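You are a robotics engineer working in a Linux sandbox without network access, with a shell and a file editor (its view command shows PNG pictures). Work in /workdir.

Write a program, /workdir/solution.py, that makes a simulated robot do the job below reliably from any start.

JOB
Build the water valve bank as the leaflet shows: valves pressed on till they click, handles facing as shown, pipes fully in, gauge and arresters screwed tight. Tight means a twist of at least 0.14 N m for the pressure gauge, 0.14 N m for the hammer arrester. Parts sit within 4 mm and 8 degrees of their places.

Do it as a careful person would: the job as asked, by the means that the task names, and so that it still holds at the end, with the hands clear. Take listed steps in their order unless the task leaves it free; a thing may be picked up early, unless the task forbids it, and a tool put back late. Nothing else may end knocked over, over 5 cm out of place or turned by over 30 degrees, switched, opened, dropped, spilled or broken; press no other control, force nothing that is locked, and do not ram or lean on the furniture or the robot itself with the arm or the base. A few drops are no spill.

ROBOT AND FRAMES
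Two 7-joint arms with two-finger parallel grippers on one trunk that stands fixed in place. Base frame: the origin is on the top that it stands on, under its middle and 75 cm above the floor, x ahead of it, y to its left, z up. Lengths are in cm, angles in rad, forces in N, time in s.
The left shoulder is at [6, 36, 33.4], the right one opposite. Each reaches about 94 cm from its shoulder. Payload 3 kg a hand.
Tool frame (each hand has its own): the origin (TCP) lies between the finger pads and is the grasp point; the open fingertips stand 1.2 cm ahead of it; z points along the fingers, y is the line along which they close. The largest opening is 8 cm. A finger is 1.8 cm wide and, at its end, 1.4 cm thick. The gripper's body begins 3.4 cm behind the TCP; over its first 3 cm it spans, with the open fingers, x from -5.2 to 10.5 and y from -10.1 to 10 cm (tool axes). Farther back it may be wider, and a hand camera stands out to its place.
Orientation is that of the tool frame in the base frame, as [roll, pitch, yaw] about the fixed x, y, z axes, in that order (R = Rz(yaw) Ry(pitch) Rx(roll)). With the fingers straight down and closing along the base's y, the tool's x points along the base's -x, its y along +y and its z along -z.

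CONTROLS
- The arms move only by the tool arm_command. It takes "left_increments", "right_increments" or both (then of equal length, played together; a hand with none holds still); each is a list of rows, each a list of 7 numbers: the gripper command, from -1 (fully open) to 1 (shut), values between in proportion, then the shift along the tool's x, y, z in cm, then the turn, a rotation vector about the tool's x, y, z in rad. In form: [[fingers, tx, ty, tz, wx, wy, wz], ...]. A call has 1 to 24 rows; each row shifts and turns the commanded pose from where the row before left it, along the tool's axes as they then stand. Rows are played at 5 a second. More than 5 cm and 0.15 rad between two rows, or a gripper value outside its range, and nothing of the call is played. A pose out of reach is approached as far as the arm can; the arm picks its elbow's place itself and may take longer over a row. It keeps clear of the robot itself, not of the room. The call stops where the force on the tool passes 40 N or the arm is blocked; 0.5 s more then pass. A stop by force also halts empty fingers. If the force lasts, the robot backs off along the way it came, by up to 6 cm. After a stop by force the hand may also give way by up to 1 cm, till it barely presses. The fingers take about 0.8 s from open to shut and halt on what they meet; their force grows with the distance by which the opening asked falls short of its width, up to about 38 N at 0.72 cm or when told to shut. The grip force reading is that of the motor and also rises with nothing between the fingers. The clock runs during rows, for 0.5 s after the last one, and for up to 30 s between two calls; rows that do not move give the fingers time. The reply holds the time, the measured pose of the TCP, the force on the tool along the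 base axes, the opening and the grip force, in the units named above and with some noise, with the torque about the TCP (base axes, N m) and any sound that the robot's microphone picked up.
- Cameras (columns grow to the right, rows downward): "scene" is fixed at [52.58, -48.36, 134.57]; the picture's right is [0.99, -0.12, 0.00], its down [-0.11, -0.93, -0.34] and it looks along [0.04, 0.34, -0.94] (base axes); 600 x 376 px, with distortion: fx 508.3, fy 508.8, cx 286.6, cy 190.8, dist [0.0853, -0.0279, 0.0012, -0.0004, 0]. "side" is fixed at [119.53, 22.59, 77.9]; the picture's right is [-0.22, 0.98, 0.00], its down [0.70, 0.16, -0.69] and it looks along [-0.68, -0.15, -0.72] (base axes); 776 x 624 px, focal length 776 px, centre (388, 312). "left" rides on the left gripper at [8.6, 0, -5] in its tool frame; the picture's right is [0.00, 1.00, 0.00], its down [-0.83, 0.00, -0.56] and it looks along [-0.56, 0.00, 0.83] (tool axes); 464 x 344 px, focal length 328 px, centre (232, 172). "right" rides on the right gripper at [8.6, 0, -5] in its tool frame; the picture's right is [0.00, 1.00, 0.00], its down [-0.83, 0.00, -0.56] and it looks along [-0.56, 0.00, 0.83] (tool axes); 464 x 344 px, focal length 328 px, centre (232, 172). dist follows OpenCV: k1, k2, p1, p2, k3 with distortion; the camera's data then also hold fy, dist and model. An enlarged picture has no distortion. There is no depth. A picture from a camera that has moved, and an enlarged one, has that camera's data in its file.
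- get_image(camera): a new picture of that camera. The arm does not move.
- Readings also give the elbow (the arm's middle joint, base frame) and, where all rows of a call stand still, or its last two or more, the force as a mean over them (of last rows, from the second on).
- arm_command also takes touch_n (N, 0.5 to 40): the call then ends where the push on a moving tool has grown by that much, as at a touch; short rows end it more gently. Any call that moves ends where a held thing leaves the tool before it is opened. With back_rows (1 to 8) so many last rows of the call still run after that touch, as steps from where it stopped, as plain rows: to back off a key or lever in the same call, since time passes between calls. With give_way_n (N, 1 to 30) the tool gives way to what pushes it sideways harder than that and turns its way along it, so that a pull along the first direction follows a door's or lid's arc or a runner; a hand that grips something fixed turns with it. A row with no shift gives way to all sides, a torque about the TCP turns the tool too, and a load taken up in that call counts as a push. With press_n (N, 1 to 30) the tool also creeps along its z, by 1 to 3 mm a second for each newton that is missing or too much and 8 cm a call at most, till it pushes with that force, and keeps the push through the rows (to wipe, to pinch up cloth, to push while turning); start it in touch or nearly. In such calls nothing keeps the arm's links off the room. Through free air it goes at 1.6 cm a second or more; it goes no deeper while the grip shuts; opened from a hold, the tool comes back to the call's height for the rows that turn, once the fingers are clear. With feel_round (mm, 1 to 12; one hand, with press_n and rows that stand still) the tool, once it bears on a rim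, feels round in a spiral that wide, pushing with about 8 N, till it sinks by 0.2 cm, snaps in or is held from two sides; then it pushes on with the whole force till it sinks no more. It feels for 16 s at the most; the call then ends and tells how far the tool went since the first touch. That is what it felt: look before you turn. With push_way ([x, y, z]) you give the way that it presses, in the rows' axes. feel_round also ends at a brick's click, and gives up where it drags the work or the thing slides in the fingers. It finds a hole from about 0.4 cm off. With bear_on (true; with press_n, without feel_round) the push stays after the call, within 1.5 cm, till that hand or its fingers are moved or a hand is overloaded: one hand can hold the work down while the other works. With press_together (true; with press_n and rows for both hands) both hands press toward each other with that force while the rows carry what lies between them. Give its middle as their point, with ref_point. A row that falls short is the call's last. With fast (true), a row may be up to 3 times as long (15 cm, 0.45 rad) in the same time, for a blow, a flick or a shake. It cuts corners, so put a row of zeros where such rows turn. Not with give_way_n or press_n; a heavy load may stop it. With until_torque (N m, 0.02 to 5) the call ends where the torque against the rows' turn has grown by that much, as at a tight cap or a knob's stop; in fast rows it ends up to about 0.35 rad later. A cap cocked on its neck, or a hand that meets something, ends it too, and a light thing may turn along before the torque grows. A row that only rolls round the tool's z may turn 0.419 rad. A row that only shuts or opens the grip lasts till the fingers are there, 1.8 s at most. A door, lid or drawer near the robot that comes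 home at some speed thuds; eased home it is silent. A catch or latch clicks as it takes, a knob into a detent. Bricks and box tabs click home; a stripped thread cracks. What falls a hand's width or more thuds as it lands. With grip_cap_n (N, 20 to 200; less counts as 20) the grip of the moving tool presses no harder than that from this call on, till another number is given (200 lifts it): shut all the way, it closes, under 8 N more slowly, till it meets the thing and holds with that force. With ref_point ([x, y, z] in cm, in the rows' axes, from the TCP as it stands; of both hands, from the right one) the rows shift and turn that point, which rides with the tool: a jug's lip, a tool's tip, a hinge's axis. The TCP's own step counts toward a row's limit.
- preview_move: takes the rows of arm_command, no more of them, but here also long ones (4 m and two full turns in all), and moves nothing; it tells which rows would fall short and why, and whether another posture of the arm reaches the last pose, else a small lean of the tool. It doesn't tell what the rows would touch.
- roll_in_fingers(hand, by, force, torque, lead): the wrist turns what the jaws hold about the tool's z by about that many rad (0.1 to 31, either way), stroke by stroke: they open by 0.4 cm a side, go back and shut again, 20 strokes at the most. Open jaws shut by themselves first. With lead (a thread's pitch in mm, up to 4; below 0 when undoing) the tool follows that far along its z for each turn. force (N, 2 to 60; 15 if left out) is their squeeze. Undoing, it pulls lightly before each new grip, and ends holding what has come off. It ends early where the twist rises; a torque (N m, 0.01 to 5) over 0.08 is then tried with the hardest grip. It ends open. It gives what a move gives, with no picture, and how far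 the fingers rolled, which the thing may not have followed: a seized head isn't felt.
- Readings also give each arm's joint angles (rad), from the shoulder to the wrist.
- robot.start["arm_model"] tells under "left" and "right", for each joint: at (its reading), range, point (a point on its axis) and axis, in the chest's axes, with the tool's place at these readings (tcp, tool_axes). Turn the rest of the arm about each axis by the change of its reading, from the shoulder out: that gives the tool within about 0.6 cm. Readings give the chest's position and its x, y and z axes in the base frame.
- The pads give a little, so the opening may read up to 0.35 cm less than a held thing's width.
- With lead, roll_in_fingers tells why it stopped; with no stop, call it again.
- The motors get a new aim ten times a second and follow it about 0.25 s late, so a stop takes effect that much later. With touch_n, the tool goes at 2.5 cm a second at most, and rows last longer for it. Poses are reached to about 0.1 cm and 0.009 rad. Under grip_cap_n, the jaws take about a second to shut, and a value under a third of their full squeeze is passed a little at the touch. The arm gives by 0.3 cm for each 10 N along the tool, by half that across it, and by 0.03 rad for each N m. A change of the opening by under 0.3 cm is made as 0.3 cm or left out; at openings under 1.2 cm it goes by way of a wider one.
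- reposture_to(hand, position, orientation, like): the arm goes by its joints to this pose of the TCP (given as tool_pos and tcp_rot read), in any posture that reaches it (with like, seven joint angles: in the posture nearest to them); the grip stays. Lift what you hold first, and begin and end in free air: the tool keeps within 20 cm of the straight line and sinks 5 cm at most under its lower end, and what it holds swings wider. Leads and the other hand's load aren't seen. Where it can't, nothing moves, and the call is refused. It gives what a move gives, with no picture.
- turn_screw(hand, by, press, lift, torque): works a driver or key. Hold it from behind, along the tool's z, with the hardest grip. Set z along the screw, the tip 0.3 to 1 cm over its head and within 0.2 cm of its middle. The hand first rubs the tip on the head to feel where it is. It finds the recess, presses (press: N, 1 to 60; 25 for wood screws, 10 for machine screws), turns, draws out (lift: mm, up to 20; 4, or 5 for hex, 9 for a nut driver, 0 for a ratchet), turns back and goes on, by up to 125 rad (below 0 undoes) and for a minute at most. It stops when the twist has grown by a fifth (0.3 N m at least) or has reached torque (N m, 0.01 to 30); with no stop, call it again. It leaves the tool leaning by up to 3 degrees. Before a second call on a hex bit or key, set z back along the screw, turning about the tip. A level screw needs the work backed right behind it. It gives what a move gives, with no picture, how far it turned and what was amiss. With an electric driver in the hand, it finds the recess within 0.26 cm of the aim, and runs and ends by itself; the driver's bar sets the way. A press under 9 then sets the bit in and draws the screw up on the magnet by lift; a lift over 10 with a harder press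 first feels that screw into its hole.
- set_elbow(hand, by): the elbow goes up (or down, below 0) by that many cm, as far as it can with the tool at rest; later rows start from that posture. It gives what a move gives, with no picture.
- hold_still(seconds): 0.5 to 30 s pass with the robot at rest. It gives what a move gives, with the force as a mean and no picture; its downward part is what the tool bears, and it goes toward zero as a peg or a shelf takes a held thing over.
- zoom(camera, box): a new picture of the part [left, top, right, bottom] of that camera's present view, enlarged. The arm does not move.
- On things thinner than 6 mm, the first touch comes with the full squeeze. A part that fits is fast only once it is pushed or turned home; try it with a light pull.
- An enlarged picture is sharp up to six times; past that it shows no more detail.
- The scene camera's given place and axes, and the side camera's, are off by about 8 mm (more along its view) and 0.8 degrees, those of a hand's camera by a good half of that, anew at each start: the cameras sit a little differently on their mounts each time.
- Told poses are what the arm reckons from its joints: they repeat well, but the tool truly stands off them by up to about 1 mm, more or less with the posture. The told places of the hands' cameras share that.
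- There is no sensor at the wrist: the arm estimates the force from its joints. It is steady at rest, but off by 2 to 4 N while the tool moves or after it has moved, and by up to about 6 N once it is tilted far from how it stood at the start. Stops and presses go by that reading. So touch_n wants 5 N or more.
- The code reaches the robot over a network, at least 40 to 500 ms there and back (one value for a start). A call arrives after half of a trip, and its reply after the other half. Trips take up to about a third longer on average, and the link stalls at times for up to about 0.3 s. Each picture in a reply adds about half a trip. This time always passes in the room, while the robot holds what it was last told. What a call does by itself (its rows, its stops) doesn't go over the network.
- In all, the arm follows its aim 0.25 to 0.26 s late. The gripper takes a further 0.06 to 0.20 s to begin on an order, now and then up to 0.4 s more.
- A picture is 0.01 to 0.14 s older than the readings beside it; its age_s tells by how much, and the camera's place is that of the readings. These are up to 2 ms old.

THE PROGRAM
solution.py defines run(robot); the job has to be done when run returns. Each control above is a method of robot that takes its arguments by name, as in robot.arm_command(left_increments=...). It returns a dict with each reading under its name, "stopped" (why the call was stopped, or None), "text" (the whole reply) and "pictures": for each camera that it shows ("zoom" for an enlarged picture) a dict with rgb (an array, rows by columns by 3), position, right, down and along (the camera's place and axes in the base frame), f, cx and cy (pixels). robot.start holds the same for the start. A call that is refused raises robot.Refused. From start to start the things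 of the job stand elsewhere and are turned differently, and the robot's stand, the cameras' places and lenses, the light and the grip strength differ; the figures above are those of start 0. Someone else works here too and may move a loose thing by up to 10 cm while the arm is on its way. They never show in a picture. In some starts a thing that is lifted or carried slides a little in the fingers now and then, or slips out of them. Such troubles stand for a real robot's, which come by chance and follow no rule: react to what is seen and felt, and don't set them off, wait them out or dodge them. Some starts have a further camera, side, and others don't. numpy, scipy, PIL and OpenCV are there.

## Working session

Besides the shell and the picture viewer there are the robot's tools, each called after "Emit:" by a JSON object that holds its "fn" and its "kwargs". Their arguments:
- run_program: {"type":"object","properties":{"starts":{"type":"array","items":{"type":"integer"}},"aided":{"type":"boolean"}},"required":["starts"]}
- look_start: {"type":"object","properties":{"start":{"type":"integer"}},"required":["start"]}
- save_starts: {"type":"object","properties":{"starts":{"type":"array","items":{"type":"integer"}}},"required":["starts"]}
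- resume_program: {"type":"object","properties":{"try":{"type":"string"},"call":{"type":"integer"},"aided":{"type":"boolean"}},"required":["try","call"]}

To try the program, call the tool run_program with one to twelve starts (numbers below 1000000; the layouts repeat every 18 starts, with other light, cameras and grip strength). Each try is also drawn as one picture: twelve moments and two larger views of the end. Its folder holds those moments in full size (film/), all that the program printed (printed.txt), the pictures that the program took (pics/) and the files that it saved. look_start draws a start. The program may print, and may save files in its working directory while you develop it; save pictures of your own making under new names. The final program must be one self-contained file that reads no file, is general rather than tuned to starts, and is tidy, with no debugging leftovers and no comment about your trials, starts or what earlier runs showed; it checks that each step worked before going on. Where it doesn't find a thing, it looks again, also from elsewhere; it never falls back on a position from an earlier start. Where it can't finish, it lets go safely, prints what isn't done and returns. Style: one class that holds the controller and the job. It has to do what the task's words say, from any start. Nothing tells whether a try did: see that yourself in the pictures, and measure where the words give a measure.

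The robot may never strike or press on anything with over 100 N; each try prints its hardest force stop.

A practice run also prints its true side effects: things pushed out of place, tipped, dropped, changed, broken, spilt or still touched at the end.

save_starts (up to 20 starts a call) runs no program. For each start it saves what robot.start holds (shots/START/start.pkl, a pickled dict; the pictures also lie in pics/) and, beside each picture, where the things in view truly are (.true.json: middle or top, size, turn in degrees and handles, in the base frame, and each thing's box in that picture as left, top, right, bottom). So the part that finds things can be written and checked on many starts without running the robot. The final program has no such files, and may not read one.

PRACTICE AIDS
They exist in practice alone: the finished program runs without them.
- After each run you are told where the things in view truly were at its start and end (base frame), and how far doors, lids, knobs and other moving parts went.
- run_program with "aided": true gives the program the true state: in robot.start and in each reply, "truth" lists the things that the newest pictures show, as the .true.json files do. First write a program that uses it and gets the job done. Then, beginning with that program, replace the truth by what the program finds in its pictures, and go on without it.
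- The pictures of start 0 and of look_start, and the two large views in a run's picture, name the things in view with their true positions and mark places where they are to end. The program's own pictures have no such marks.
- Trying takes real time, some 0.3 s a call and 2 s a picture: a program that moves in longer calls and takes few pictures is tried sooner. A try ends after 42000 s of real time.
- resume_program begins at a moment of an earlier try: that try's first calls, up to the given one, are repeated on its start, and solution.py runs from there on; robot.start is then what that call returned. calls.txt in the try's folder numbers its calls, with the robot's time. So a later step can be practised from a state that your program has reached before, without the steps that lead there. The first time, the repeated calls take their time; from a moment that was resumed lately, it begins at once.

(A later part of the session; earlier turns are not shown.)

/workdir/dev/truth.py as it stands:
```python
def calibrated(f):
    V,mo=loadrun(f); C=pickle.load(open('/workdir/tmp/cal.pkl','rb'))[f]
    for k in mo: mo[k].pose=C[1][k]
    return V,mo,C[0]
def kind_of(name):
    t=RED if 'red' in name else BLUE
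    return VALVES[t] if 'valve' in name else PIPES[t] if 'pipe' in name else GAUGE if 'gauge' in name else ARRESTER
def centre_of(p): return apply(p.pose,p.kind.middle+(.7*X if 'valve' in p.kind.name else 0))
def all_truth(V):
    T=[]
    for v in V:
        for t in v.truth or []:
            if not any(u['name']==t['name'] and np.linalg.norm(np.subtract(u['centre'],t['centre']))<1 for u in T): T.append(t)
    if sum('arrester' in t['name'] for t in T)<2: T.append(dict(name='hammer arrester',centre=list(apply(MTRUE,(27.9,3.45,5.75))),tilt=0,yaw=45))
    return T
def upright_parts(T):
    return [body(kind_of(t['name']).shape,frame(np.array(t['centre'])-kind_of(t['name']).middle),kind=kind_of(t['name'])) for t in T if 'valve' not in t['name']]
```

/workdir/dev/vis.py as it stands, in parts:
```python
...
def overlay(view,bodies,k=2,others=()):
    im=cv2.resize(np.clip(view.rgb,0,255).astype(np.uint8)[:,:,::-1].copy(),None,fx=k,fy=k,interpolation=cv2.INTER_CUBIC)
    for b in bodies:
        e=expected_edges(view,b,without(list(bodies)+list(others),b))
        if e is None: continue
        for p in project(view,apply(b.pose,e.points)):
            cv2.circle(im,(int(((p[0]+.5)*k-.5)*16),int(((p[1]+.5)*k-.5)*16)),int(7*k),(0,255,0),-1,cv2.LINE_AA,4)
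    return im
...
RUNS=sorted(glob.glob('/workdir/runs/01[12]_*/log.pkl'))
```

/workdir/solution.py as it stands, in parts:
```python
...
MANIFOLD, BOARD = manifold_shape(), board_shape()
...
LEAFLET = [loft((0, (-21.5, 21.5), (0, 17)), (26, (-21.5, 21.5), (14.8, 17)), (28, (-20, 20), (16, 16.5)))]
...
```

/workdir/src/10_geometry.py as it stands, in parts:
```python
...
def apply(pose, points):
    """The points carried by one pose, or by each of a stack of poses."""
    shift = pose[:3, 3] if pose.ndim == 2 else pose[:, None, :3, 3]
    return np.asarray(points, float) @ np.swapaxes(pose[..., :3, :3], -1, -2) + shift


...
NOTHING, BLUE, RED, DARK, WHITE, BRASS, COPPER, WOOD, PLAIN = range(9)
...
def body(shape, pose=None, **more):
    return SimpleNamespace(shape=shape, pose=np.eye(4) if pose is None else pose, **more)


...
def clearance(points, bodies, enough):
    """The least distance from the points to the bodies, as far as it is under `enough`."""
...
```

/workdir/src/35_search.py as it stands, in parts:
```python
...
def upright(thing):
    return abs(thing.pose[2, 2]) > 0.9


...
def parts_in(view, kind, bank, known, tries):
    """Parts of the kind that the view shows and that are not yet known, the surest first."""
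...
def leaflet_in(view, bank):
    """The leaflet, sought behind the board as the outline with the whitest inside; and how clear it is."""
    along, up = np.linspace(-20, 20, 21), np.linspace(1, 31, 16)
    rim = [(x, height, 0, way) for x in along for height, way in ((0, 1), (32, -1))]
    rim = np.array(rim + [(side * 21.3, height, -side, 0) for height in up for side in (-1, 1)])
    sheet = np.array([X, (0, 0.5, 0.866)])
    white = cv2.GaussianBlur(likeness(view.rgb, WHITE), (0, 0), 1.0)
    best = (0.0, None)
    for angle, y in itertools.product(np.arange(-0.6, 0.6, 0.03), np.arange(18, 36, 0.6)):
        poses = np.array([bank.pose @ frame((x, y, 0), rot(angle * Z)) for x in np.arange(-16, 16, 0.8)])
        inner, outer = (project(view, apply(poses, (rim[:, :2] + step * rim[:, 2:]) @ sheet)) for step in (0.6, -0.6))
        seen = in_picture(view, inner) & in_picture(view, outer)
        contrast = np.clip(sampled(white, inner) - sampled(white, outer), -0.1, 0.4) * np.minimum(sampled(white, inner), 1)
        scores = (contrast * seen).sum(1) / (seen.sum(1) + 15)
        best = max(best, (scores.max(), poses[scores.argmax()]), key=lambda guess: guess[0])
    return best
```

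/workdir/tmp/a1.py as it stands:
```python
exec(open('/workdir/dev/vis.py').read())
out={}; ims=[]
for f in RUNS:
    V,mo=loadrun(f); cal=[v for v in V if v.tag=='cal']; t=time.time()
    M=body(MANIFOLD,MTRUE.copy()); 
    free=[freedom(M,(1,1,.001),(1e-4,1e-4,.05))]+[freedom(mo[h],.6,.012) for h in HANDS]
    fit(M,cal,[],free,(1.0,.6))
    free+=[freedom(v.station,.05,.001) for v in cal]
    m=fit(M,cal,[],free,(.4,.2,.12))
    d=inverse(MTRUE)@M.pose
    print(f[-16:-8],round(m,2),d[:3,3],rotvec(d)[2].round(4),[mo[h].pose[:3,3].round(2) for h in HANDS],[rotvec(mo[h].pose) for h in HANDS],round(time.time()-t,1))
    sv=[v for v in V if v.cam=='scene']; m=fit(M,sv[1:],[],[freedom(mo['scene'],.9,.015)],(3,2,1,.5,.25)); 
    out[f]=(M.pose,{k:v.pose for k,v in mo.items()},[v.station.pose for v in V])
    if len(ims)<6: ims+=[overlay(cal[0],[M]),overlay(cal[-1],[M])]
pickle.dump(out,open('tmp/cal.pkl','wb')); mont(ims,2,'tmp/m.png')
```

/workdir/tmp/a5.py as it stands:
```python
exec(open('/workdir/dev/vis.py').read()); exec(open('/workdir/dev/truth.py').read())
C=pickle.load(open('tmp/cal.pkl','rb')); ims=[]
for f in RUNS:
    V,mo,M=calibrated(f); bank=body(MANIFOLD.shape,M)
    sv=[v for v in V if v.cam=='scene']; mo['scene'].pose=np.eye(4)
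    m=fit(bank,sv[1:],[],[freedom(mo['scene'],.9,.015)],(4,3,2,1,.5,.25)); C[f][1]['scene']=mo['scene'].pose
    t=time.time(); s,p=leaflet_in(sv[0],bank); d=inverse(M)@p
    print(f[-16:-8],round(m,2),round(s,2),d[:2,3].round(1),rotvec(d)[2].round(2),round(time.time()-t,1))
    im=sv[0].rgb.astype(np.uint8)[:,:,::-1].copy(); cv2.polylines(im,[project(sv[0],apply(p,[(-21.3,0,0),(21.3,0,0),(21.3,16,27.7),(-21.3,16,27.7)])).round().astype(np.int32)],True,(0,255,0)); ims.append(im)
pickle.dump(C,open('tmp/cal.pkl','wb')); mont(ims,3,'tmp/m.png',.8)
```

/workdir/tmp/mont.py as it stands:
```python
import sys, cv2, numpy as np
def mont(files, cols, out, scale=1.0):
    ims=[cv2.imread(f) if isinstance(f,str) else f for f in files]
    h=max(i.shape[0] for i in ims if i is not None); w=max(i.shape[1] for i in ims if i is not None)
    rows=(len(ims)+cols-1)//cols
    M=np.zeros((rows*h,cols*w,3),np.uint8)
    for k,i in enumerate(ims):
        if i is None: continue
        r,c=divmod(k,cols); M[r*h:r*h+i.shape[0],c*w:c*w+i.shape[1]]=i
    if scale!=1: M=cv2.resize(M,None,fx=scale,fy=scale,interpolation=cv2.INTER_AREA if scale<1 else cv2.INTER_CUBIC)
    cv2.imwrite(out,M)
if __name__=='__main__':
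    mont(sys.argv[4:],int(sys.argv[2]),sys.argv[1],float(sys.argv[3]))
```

View /workdir/tmp/m.png

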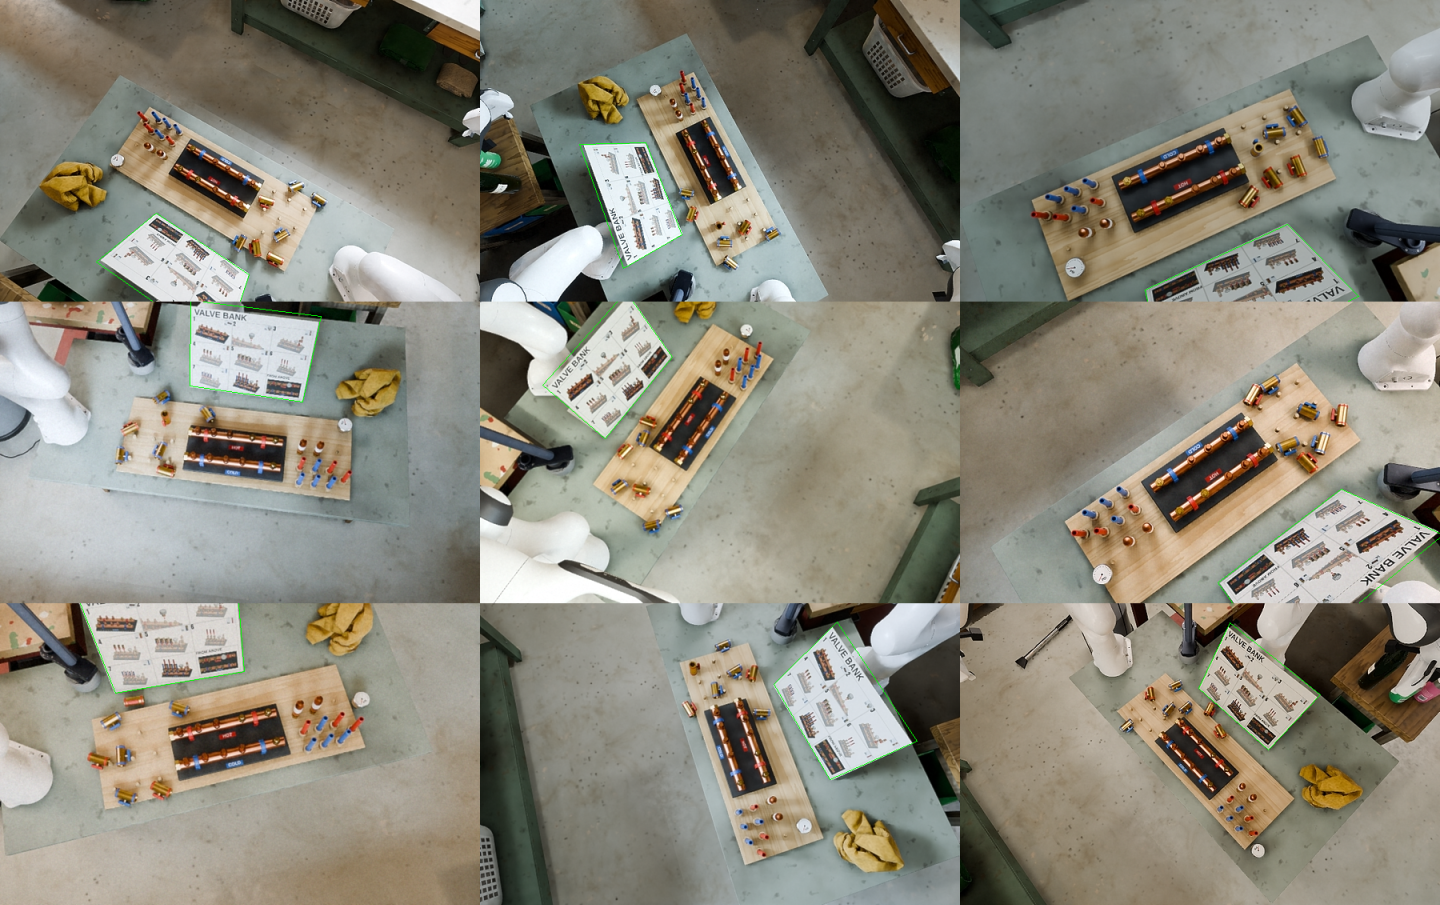

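```bash
cd /workdir && sed -i 's/body(MANIFOLD,/body(MANIFOLD.shape,/; s/freedom(mo\[h\],.6,.012)/freedom(mo[h],(.4,.4,.9),.01)/' tmp/a1.py && sed -i 's/((0, 1), (32, -1))/((0, 1), (31, -1))/; s/np.linspace(1, 31, 16)/np.linspace(1, 30, 16)/' src/35_search.py && python3 tmp/a1.py | cut -c1-60; python3 tmp/a5.py >/dev/null
cat > tmp/a6.py <<'E'
exec(open('/workdir/dev/vis.py').read()); exec(open('/workdir/dev/truth.py').read())
import os
KINDS=[(PIPES[BLUE],4),(PIPES[RED],3),(GAUGE,1),(ARRESTER,2),(VALVES[BLUE],4),(VALVES[RED],3)]
ims=[]; stats={}
for f in RUNS:
    V,mo,M=calibrated(f); bank=body(MANIFOLD.shape,M); T=all_truth(V)
    fix=[bank,body(BOARD,M),body(LEAFLET,leaflet_in(V[0],bank)[1])]; t0=time.time(); out=[]
    for v in V:
        if not eval(sys.argv[1]): continue
        got=[]
        for kind,n in KINDS:
            for p in parts_in(v,kind,bank,fix+got,10):
                if clearance(apply(p.pose,kind.core),got,0)<-.2: continue
                c=centre_of(p); d=min((np.linalg.norm(c-t['centre']),i) for i,t in enumerate(T) if kind_of(t['name']) is kind)
                good=d[0]<1.0 and upright(p)==(T[d[1]]['tilt']<20)
                stats.setdefault((kind.name.split()[-1],good),[]).append((p.match,p.score,d[0]))
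                if p.match>.6: got.append(p); p.t=d[1] if good else -1
                if (not good and p.match>.5) or (good and p.match<.6): out.append(f"{'ok' if good else 'BAD'} {v.cam[0]}{[w is v for w in V].index(True)} {kind.name} m{p.match:.2f} s{p.score:.2f} d{d[0]:.1f}")
        v.got=got
        if len(ims)<12 and (v.cam!='scene' or v is V[1] or v is V[3]): ims.append(overlay(v,got,1))
    hit={p.t for v in V for p in getattr(v,'got',[])}
    print(f[-16:-8],round(time.time()-t0,1),'missed',[t['name'] for i,t in enumerate(T) if i not in hit],out,flush=True)
for k,x in sorted(stats.items()): x=np.array(x); print(k,len(x),'match',np.percentile(x[:,0],[0,10,50,90,100]).round(2),'score',np.percentile(x[:,1],[0,10,50,90,100]).round(2),'d',np.percentile(x[:,2],[50,90]).round(2))
mont(ims,3,'tmp/m.png')
E
python3 tmp/a6.py "v.cam=='scene' and v.tag=='tile'"
```

```text
start100 0.88 [-0.091 -0.06  -0.   ] -0.0021 [array([-0.08, 
start112 0.89 [ 0.113 -0.063 -0.   ] -0.0041 [array([-0.14, 
start114 0.87 [ 0.004 -0.045 -0.   ] -0.0015 [array([-0.26, 
start116 0.86 [ 0.105 -0.031 -0.   ] -0.0015 [array([-0.03, 
start117 0.87 [-0.033  0.087  0.   ] 0.0045 [array([-0.26,  
start119 0.88 [-0.084  0.086  0.   ] 0.0004 [array([-0.42, -
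start120 0.9 [-0.034 -0.085 -0.   ] -0.0046 [array([-0.05, -
start122 0.9 [ 0.092  0.026 -0.   ] 0.0016 [array([0.13, 0.2
start125 0.87 [0.091 0.013 0.   ] -0.0015 [array([ 0.47, -0.
start100 17.2 missed ['blue pipe', 'blue pipe', 'blue pipe', 'blue pipe', 'red pipe', 'red pipe', 'red pipe', 'blue valve', 'blue valve', 'red valve', 'pressure gauge'] ['BAD s1 blue pipe m0.71 s0.37 d20.4', 'BAD s1 gauge m0.65 s1.07 d65.9', 'BAD s1 gauge m0.57 s1.02 d64.0', 'BAD s1 arrester m0.64 s0.44 d37.0', 'BAD s1 red valve m0.70 s0.38 d2.4', 'BAD s1 red valve m0.59 s0.36 d2.1', 'BAD s2 gauge m0.62 s1.05 d74.0', 'BAD s2 gauge m0.54 s1.09 d65.0', 'BAD s2 gauge m0.53 s1.06 d64.0', 'BAD s2 arrester m0.60 s0.48 d14.7', 'BAD s2 blue valve m0.95 s0.33 d2.1', 'BAD s2 blue valve m0.68 s0.33 d2.1', 'BAD s2 red valve m0.70 s0.40 d1.9', 'BAD s2 red valve m0.60 s0.39 d2.2', 'BAD s2 red valve m0.59 s0.37 d2.4', 'BAD s2 red valve m0.60 s0.36 d2.3', 'BAD s3 gauge m0.95 s1.04 d2.7', 'BAD s3 gauge m0.92 s1.06 d1.6', 'BAD s3 arrester m0.66 s0.37 d27.8']
start112 14.2 missed ['blue pipe', 'blue pipe', 'blue pipe', 'blue pipe', 'red pipe', 'red pipe', 'blue valve', 'red valve', 'pressure gauge', 'hammer arrester'] ['BAD s1 blue pipe m0.58 s0.38 d40.6', 'BAD s1 red pipe m0.70 s0.42 d21.8', 'BAD s1 gauge m0.53 s1.00 d64.9', 'BAD s2 blue pipe m0.53 s0.47 d25.2', 'BAD s2 red valve m0.76 s0.26 d2.3', 'BAD s2 red valve m0.75 s0.25 d22.6', 'BAD s2 red valve m0.67 s0.28 d2.9', 'BAD s2 red valve m0.52 s0.29 d47.5', 'BAD s2 red valve m0.51 s0.26 d23.4', 'BAD s3 blue pipe m0.52 s0.45 d4.4', 'BAD s3 gauge m0.90 s1.03 d2.1', 'BAD s3 gauge m0.87 s0.92 d4.4']
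start114 10.4 missed ['blue pipe', 'blue pipe', 'blue pipe', 'blue pipe', 'red pipe', 'red pipe', 'red pipe', 'blue valve', 'blue valve', 'pressure gauge', 'hammer arrester'] ['BAD s1 gauge m0.56 s0.70 d92.9', 'BAD s1 gauge m0.56 s0.68 d91.2', 'BAD s1 blue valve m0.91 s0.37 d1.0', 'BAD s2 gauge m1.00 s0.84 d3.2', 'BAD s2 gauge m1.00 s0.68 d1.4', 'BAD s3 gauge m1.00 s0.84 d2.1']
start116 19.3 missed ['blue pipe', 'blue pipe', 'blue pipe', 'blue pipe', 'red pipe', 'red pipe', 'red pipe', 'pressure gauge'] ['BAD s1 red pipe m0.50 s0.60 d25.6', 'BAD s1 red valve m0.70 s0.28 d34.8', 'BAD s2 blue pipe m0.74 s0.41 d6.1', 'BAD s2 blue pipe m0.51 s0.44 d24.5', 'BAD s3 blue pipe m0.51 s0.50 d25.2', 'BAD s3 red pipe m0.55 s0.59 d25.3', 'BAD s3 gauge m0.92 s1.08 d3.3', 'BAD s3 gauge m0.89 s1.05 d1.9', 'BAD s3 gauge m0.66 s0.96 d37.2', 'BAD s3 gauge m0.59 s0.98 d42.6', 'BAD s3 gauge m0.57 s0.98 d46.5']
start117 11.2 missed ['blue pipe', 'blue pipe', 'blue pipe', 'blue pipe', 'red pipe', 'red pipe', 'red pipe', 'pressure gauge'] ['BAD s1 gauge m0.65 s1.18 d93.0', 'BAD s1 blue valve m0.79 s0.39 d2.6', 'BAD s2 red pipe m0.52 s0.60 d25.9', 'BAD s2 red pipe m0.51 s0.59 d21.1', 'BAD s2 gauge m1.00 s0.84 d67.2', 'BAD s2 blue valve m0.52 s0.37 d51.6', 'BAD s3 red pipe m1.00 s0.46 d25.9', 'BAD s3 gauge m0.97 s1.04 d2.2']
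start119 14.2 missed ['blue pipe', 'blue pipe', 'blue pipe', 'blue pipe', 'red pipe', 'red pipe', 'red pipe', 'blue valve', 'pressure gauge', 'hammer arrester', 'hammer arrester'] ['BAD s1 gauge m0.98 s1.08 d93.1', 'BAD s2 gauge m0.87 s0.73 d62.4', 'BAD s2 gauge m0.74 s0.82 d57.0', 'BAD s2 gauge m0.54 s0.96 d66.0', 'BAD s2 gauge m0.69 s0.71 d48.9', 'BAD s2 gauge m0.52 s0.72 d54.1', 'BAD s3 gauge m0.99 s1.09 d1.7', 'BAD s3 arrester m0.80 s0.38 d28.3', 'BAD s3 arrester m0.50 s0.42 d31.6', 'BAD s3 arrester m0.50 s0.36 d32.8']
start120 12.9 missed ['blue pipe', 'blue pipe', 'blue pipe', 'blue pipe', 'red pipe', 'red pipe', 'red pipe', 'red valve', 'pressure gauge'] ['BAD s1 blue pipe m0.51 s0.38 d21.0', 'BAD s1 blue pipe m0.51 s0.36 d25.3', 'BAD s1 red pipe m0.53 s0.62 d21.1', 'BAD s1 red pipe m0.53 s0.61 d25.5', 'BAD s1 red pipe m0.52 s0.60 d25.6', 'BAD s1 red pipe m0.54 s0.58 d25.6', 'BAD s1 gauge m0.95 s1.00 d102.1', 'BAD s1 gauge m0.54 s1.02 d99.1', 'BAD s1 red valve m0.57 s0.36 d1.6', 'BAD s2 blue pipe m0.51 s0.56 d25.3', 'BAD s2 blue pipe m0.52 s0.45 d5.2', 'BAD s2 blue pipe m0.52 s0.43 d4.9', 'BAD s2 red pipe m0.53 s0.64 d25.6', 'BAD s2 red pipe m0.54 s0.53 d25.6', 'BAD s2 gauge m0.79 s0.90 d73.9', 'BAD s2 blue valve m0.54 s0.35 d50.5', 'BAD s2 red valve m0.65 s0.37 d1.6', 'BAD s2 red valve m0.57 s0.37 d59.7', 'BAD s3 red pipe m0.53 s0.64 d25.5', 'BAD s3 red pipe m0.53 s0.62 d20.7', 'BAD s3 red pipe m0.54 s0.56 d25.6', 'BAD s3 red pipe m0.52 s0.52 d25.5', 'BAD s3 gauge m0.94 s1.02 d2.4', 'BAD s3 gauge m0.94 s0.86 d5.7', 'BAD s3 gauge m0.59 s0.88 d1.0']
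start122 12.8 missed ['blue pipe', 'blue pipe', 'blue pipe', 'blue pipe', 'red pipe', 'red pipe', 'red pipe', 'red valve', 'pressure gauge', 'hammer arrester', 'hammer arrester'] ['BAD s1 red pipe m0.70 s0.38 d30.8', 'ok s1 red valve m0.46 s0.33 d0.2', 'BAD s2 red pipe m0.58 s0.58 d20.7', 'BAD s2 gauge m0.53 s0.91 d52.6', 'BAD s3 gauge m0.98 s1.11 d2.2', 'BAD s3 red valve m0.60 s0.28 d59.4', 'BAD s3 red valve m0.57 s0.27 d56.1', 'BAD s3 red valve m0.51 s0.25 d54.2', 'BAD s3 red valve m0.50 s0.25 d43.9']
start125 10.2 missed ['blue pipe', 'blue pipe', 'blue pipe', 'blue pipe', 'red pipe', 'red pipe', 'red pipe', 'blue valve', 'pressure gauge'] ['BAD s1 gauge m0.93 s0.99 d99.8', 'BAD s1 gauge m0.88 s0.96 d102.1', 'BAD s1 gauge m0.71 s0.89 d94.5', 'BAD s1 blue valve m0.80 s0.45 d1.2', 'BAD s2 blue pipe m0.54 s0.53 d20.0', 'BAD s2 blue pipe m0.50 s0.49 d24.1', 'BAD s2 red pipe m0.51 s0.59 d21.5', 'BAD s2 gauge m0.64 s0.73 d60.7', 'BAD s3 blue pipe m0.50 s0.50 d19.6', 'BAD s3 red pipe m0.55 s0.56 d20.4', 'BAD s3 gauge m1.00 s0.97 d2.1', 'BAD s3 gauge m0.96 s0.96 d1.6']
('arrester', np.False_) 192 match [0.   0.   0.17 0.44 0.8 ] score [0.25 0.33 0.4  0.46 0.53] d [35.33 79.28]
('arrester', np.True_) 20 match [0.87 0.9  0.93 0.96 0.97] score [0.25 0.27 0.5  0.6  0.68] d [0.23 0.28]
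('gauge', np.False_) 199 match [0.   0.   0.19 0.87 1.  ] score [0.61 0.72 0.96 1.12 1.19] d [62.44 98.04]
('pipe', np.False_) 527 match [0.   0.   0.12 0.46 1.  ] score [0.35 0.4  0.49 0.61 0.71] d [24.22 35.17]
('pipe', np.True_) 1 match [0.87 0.87 0.87 0.87 0.87] score [0.47 0.47 0.47 0.47 0.47] d [0.82 0.82]
('valve', np.False_) 238 match [0.   0.12 0.26 0.51 0.95] score [0.25 0.28 0.33 0.43 0.51] d [48.51 60.8 ]
('valve', np.True_) 86 match [0.46 0.77 0.88 0.92 0.96] score [0.31 0.35 0.46 0.55 0.61] d [0.22 0.7 ]
```

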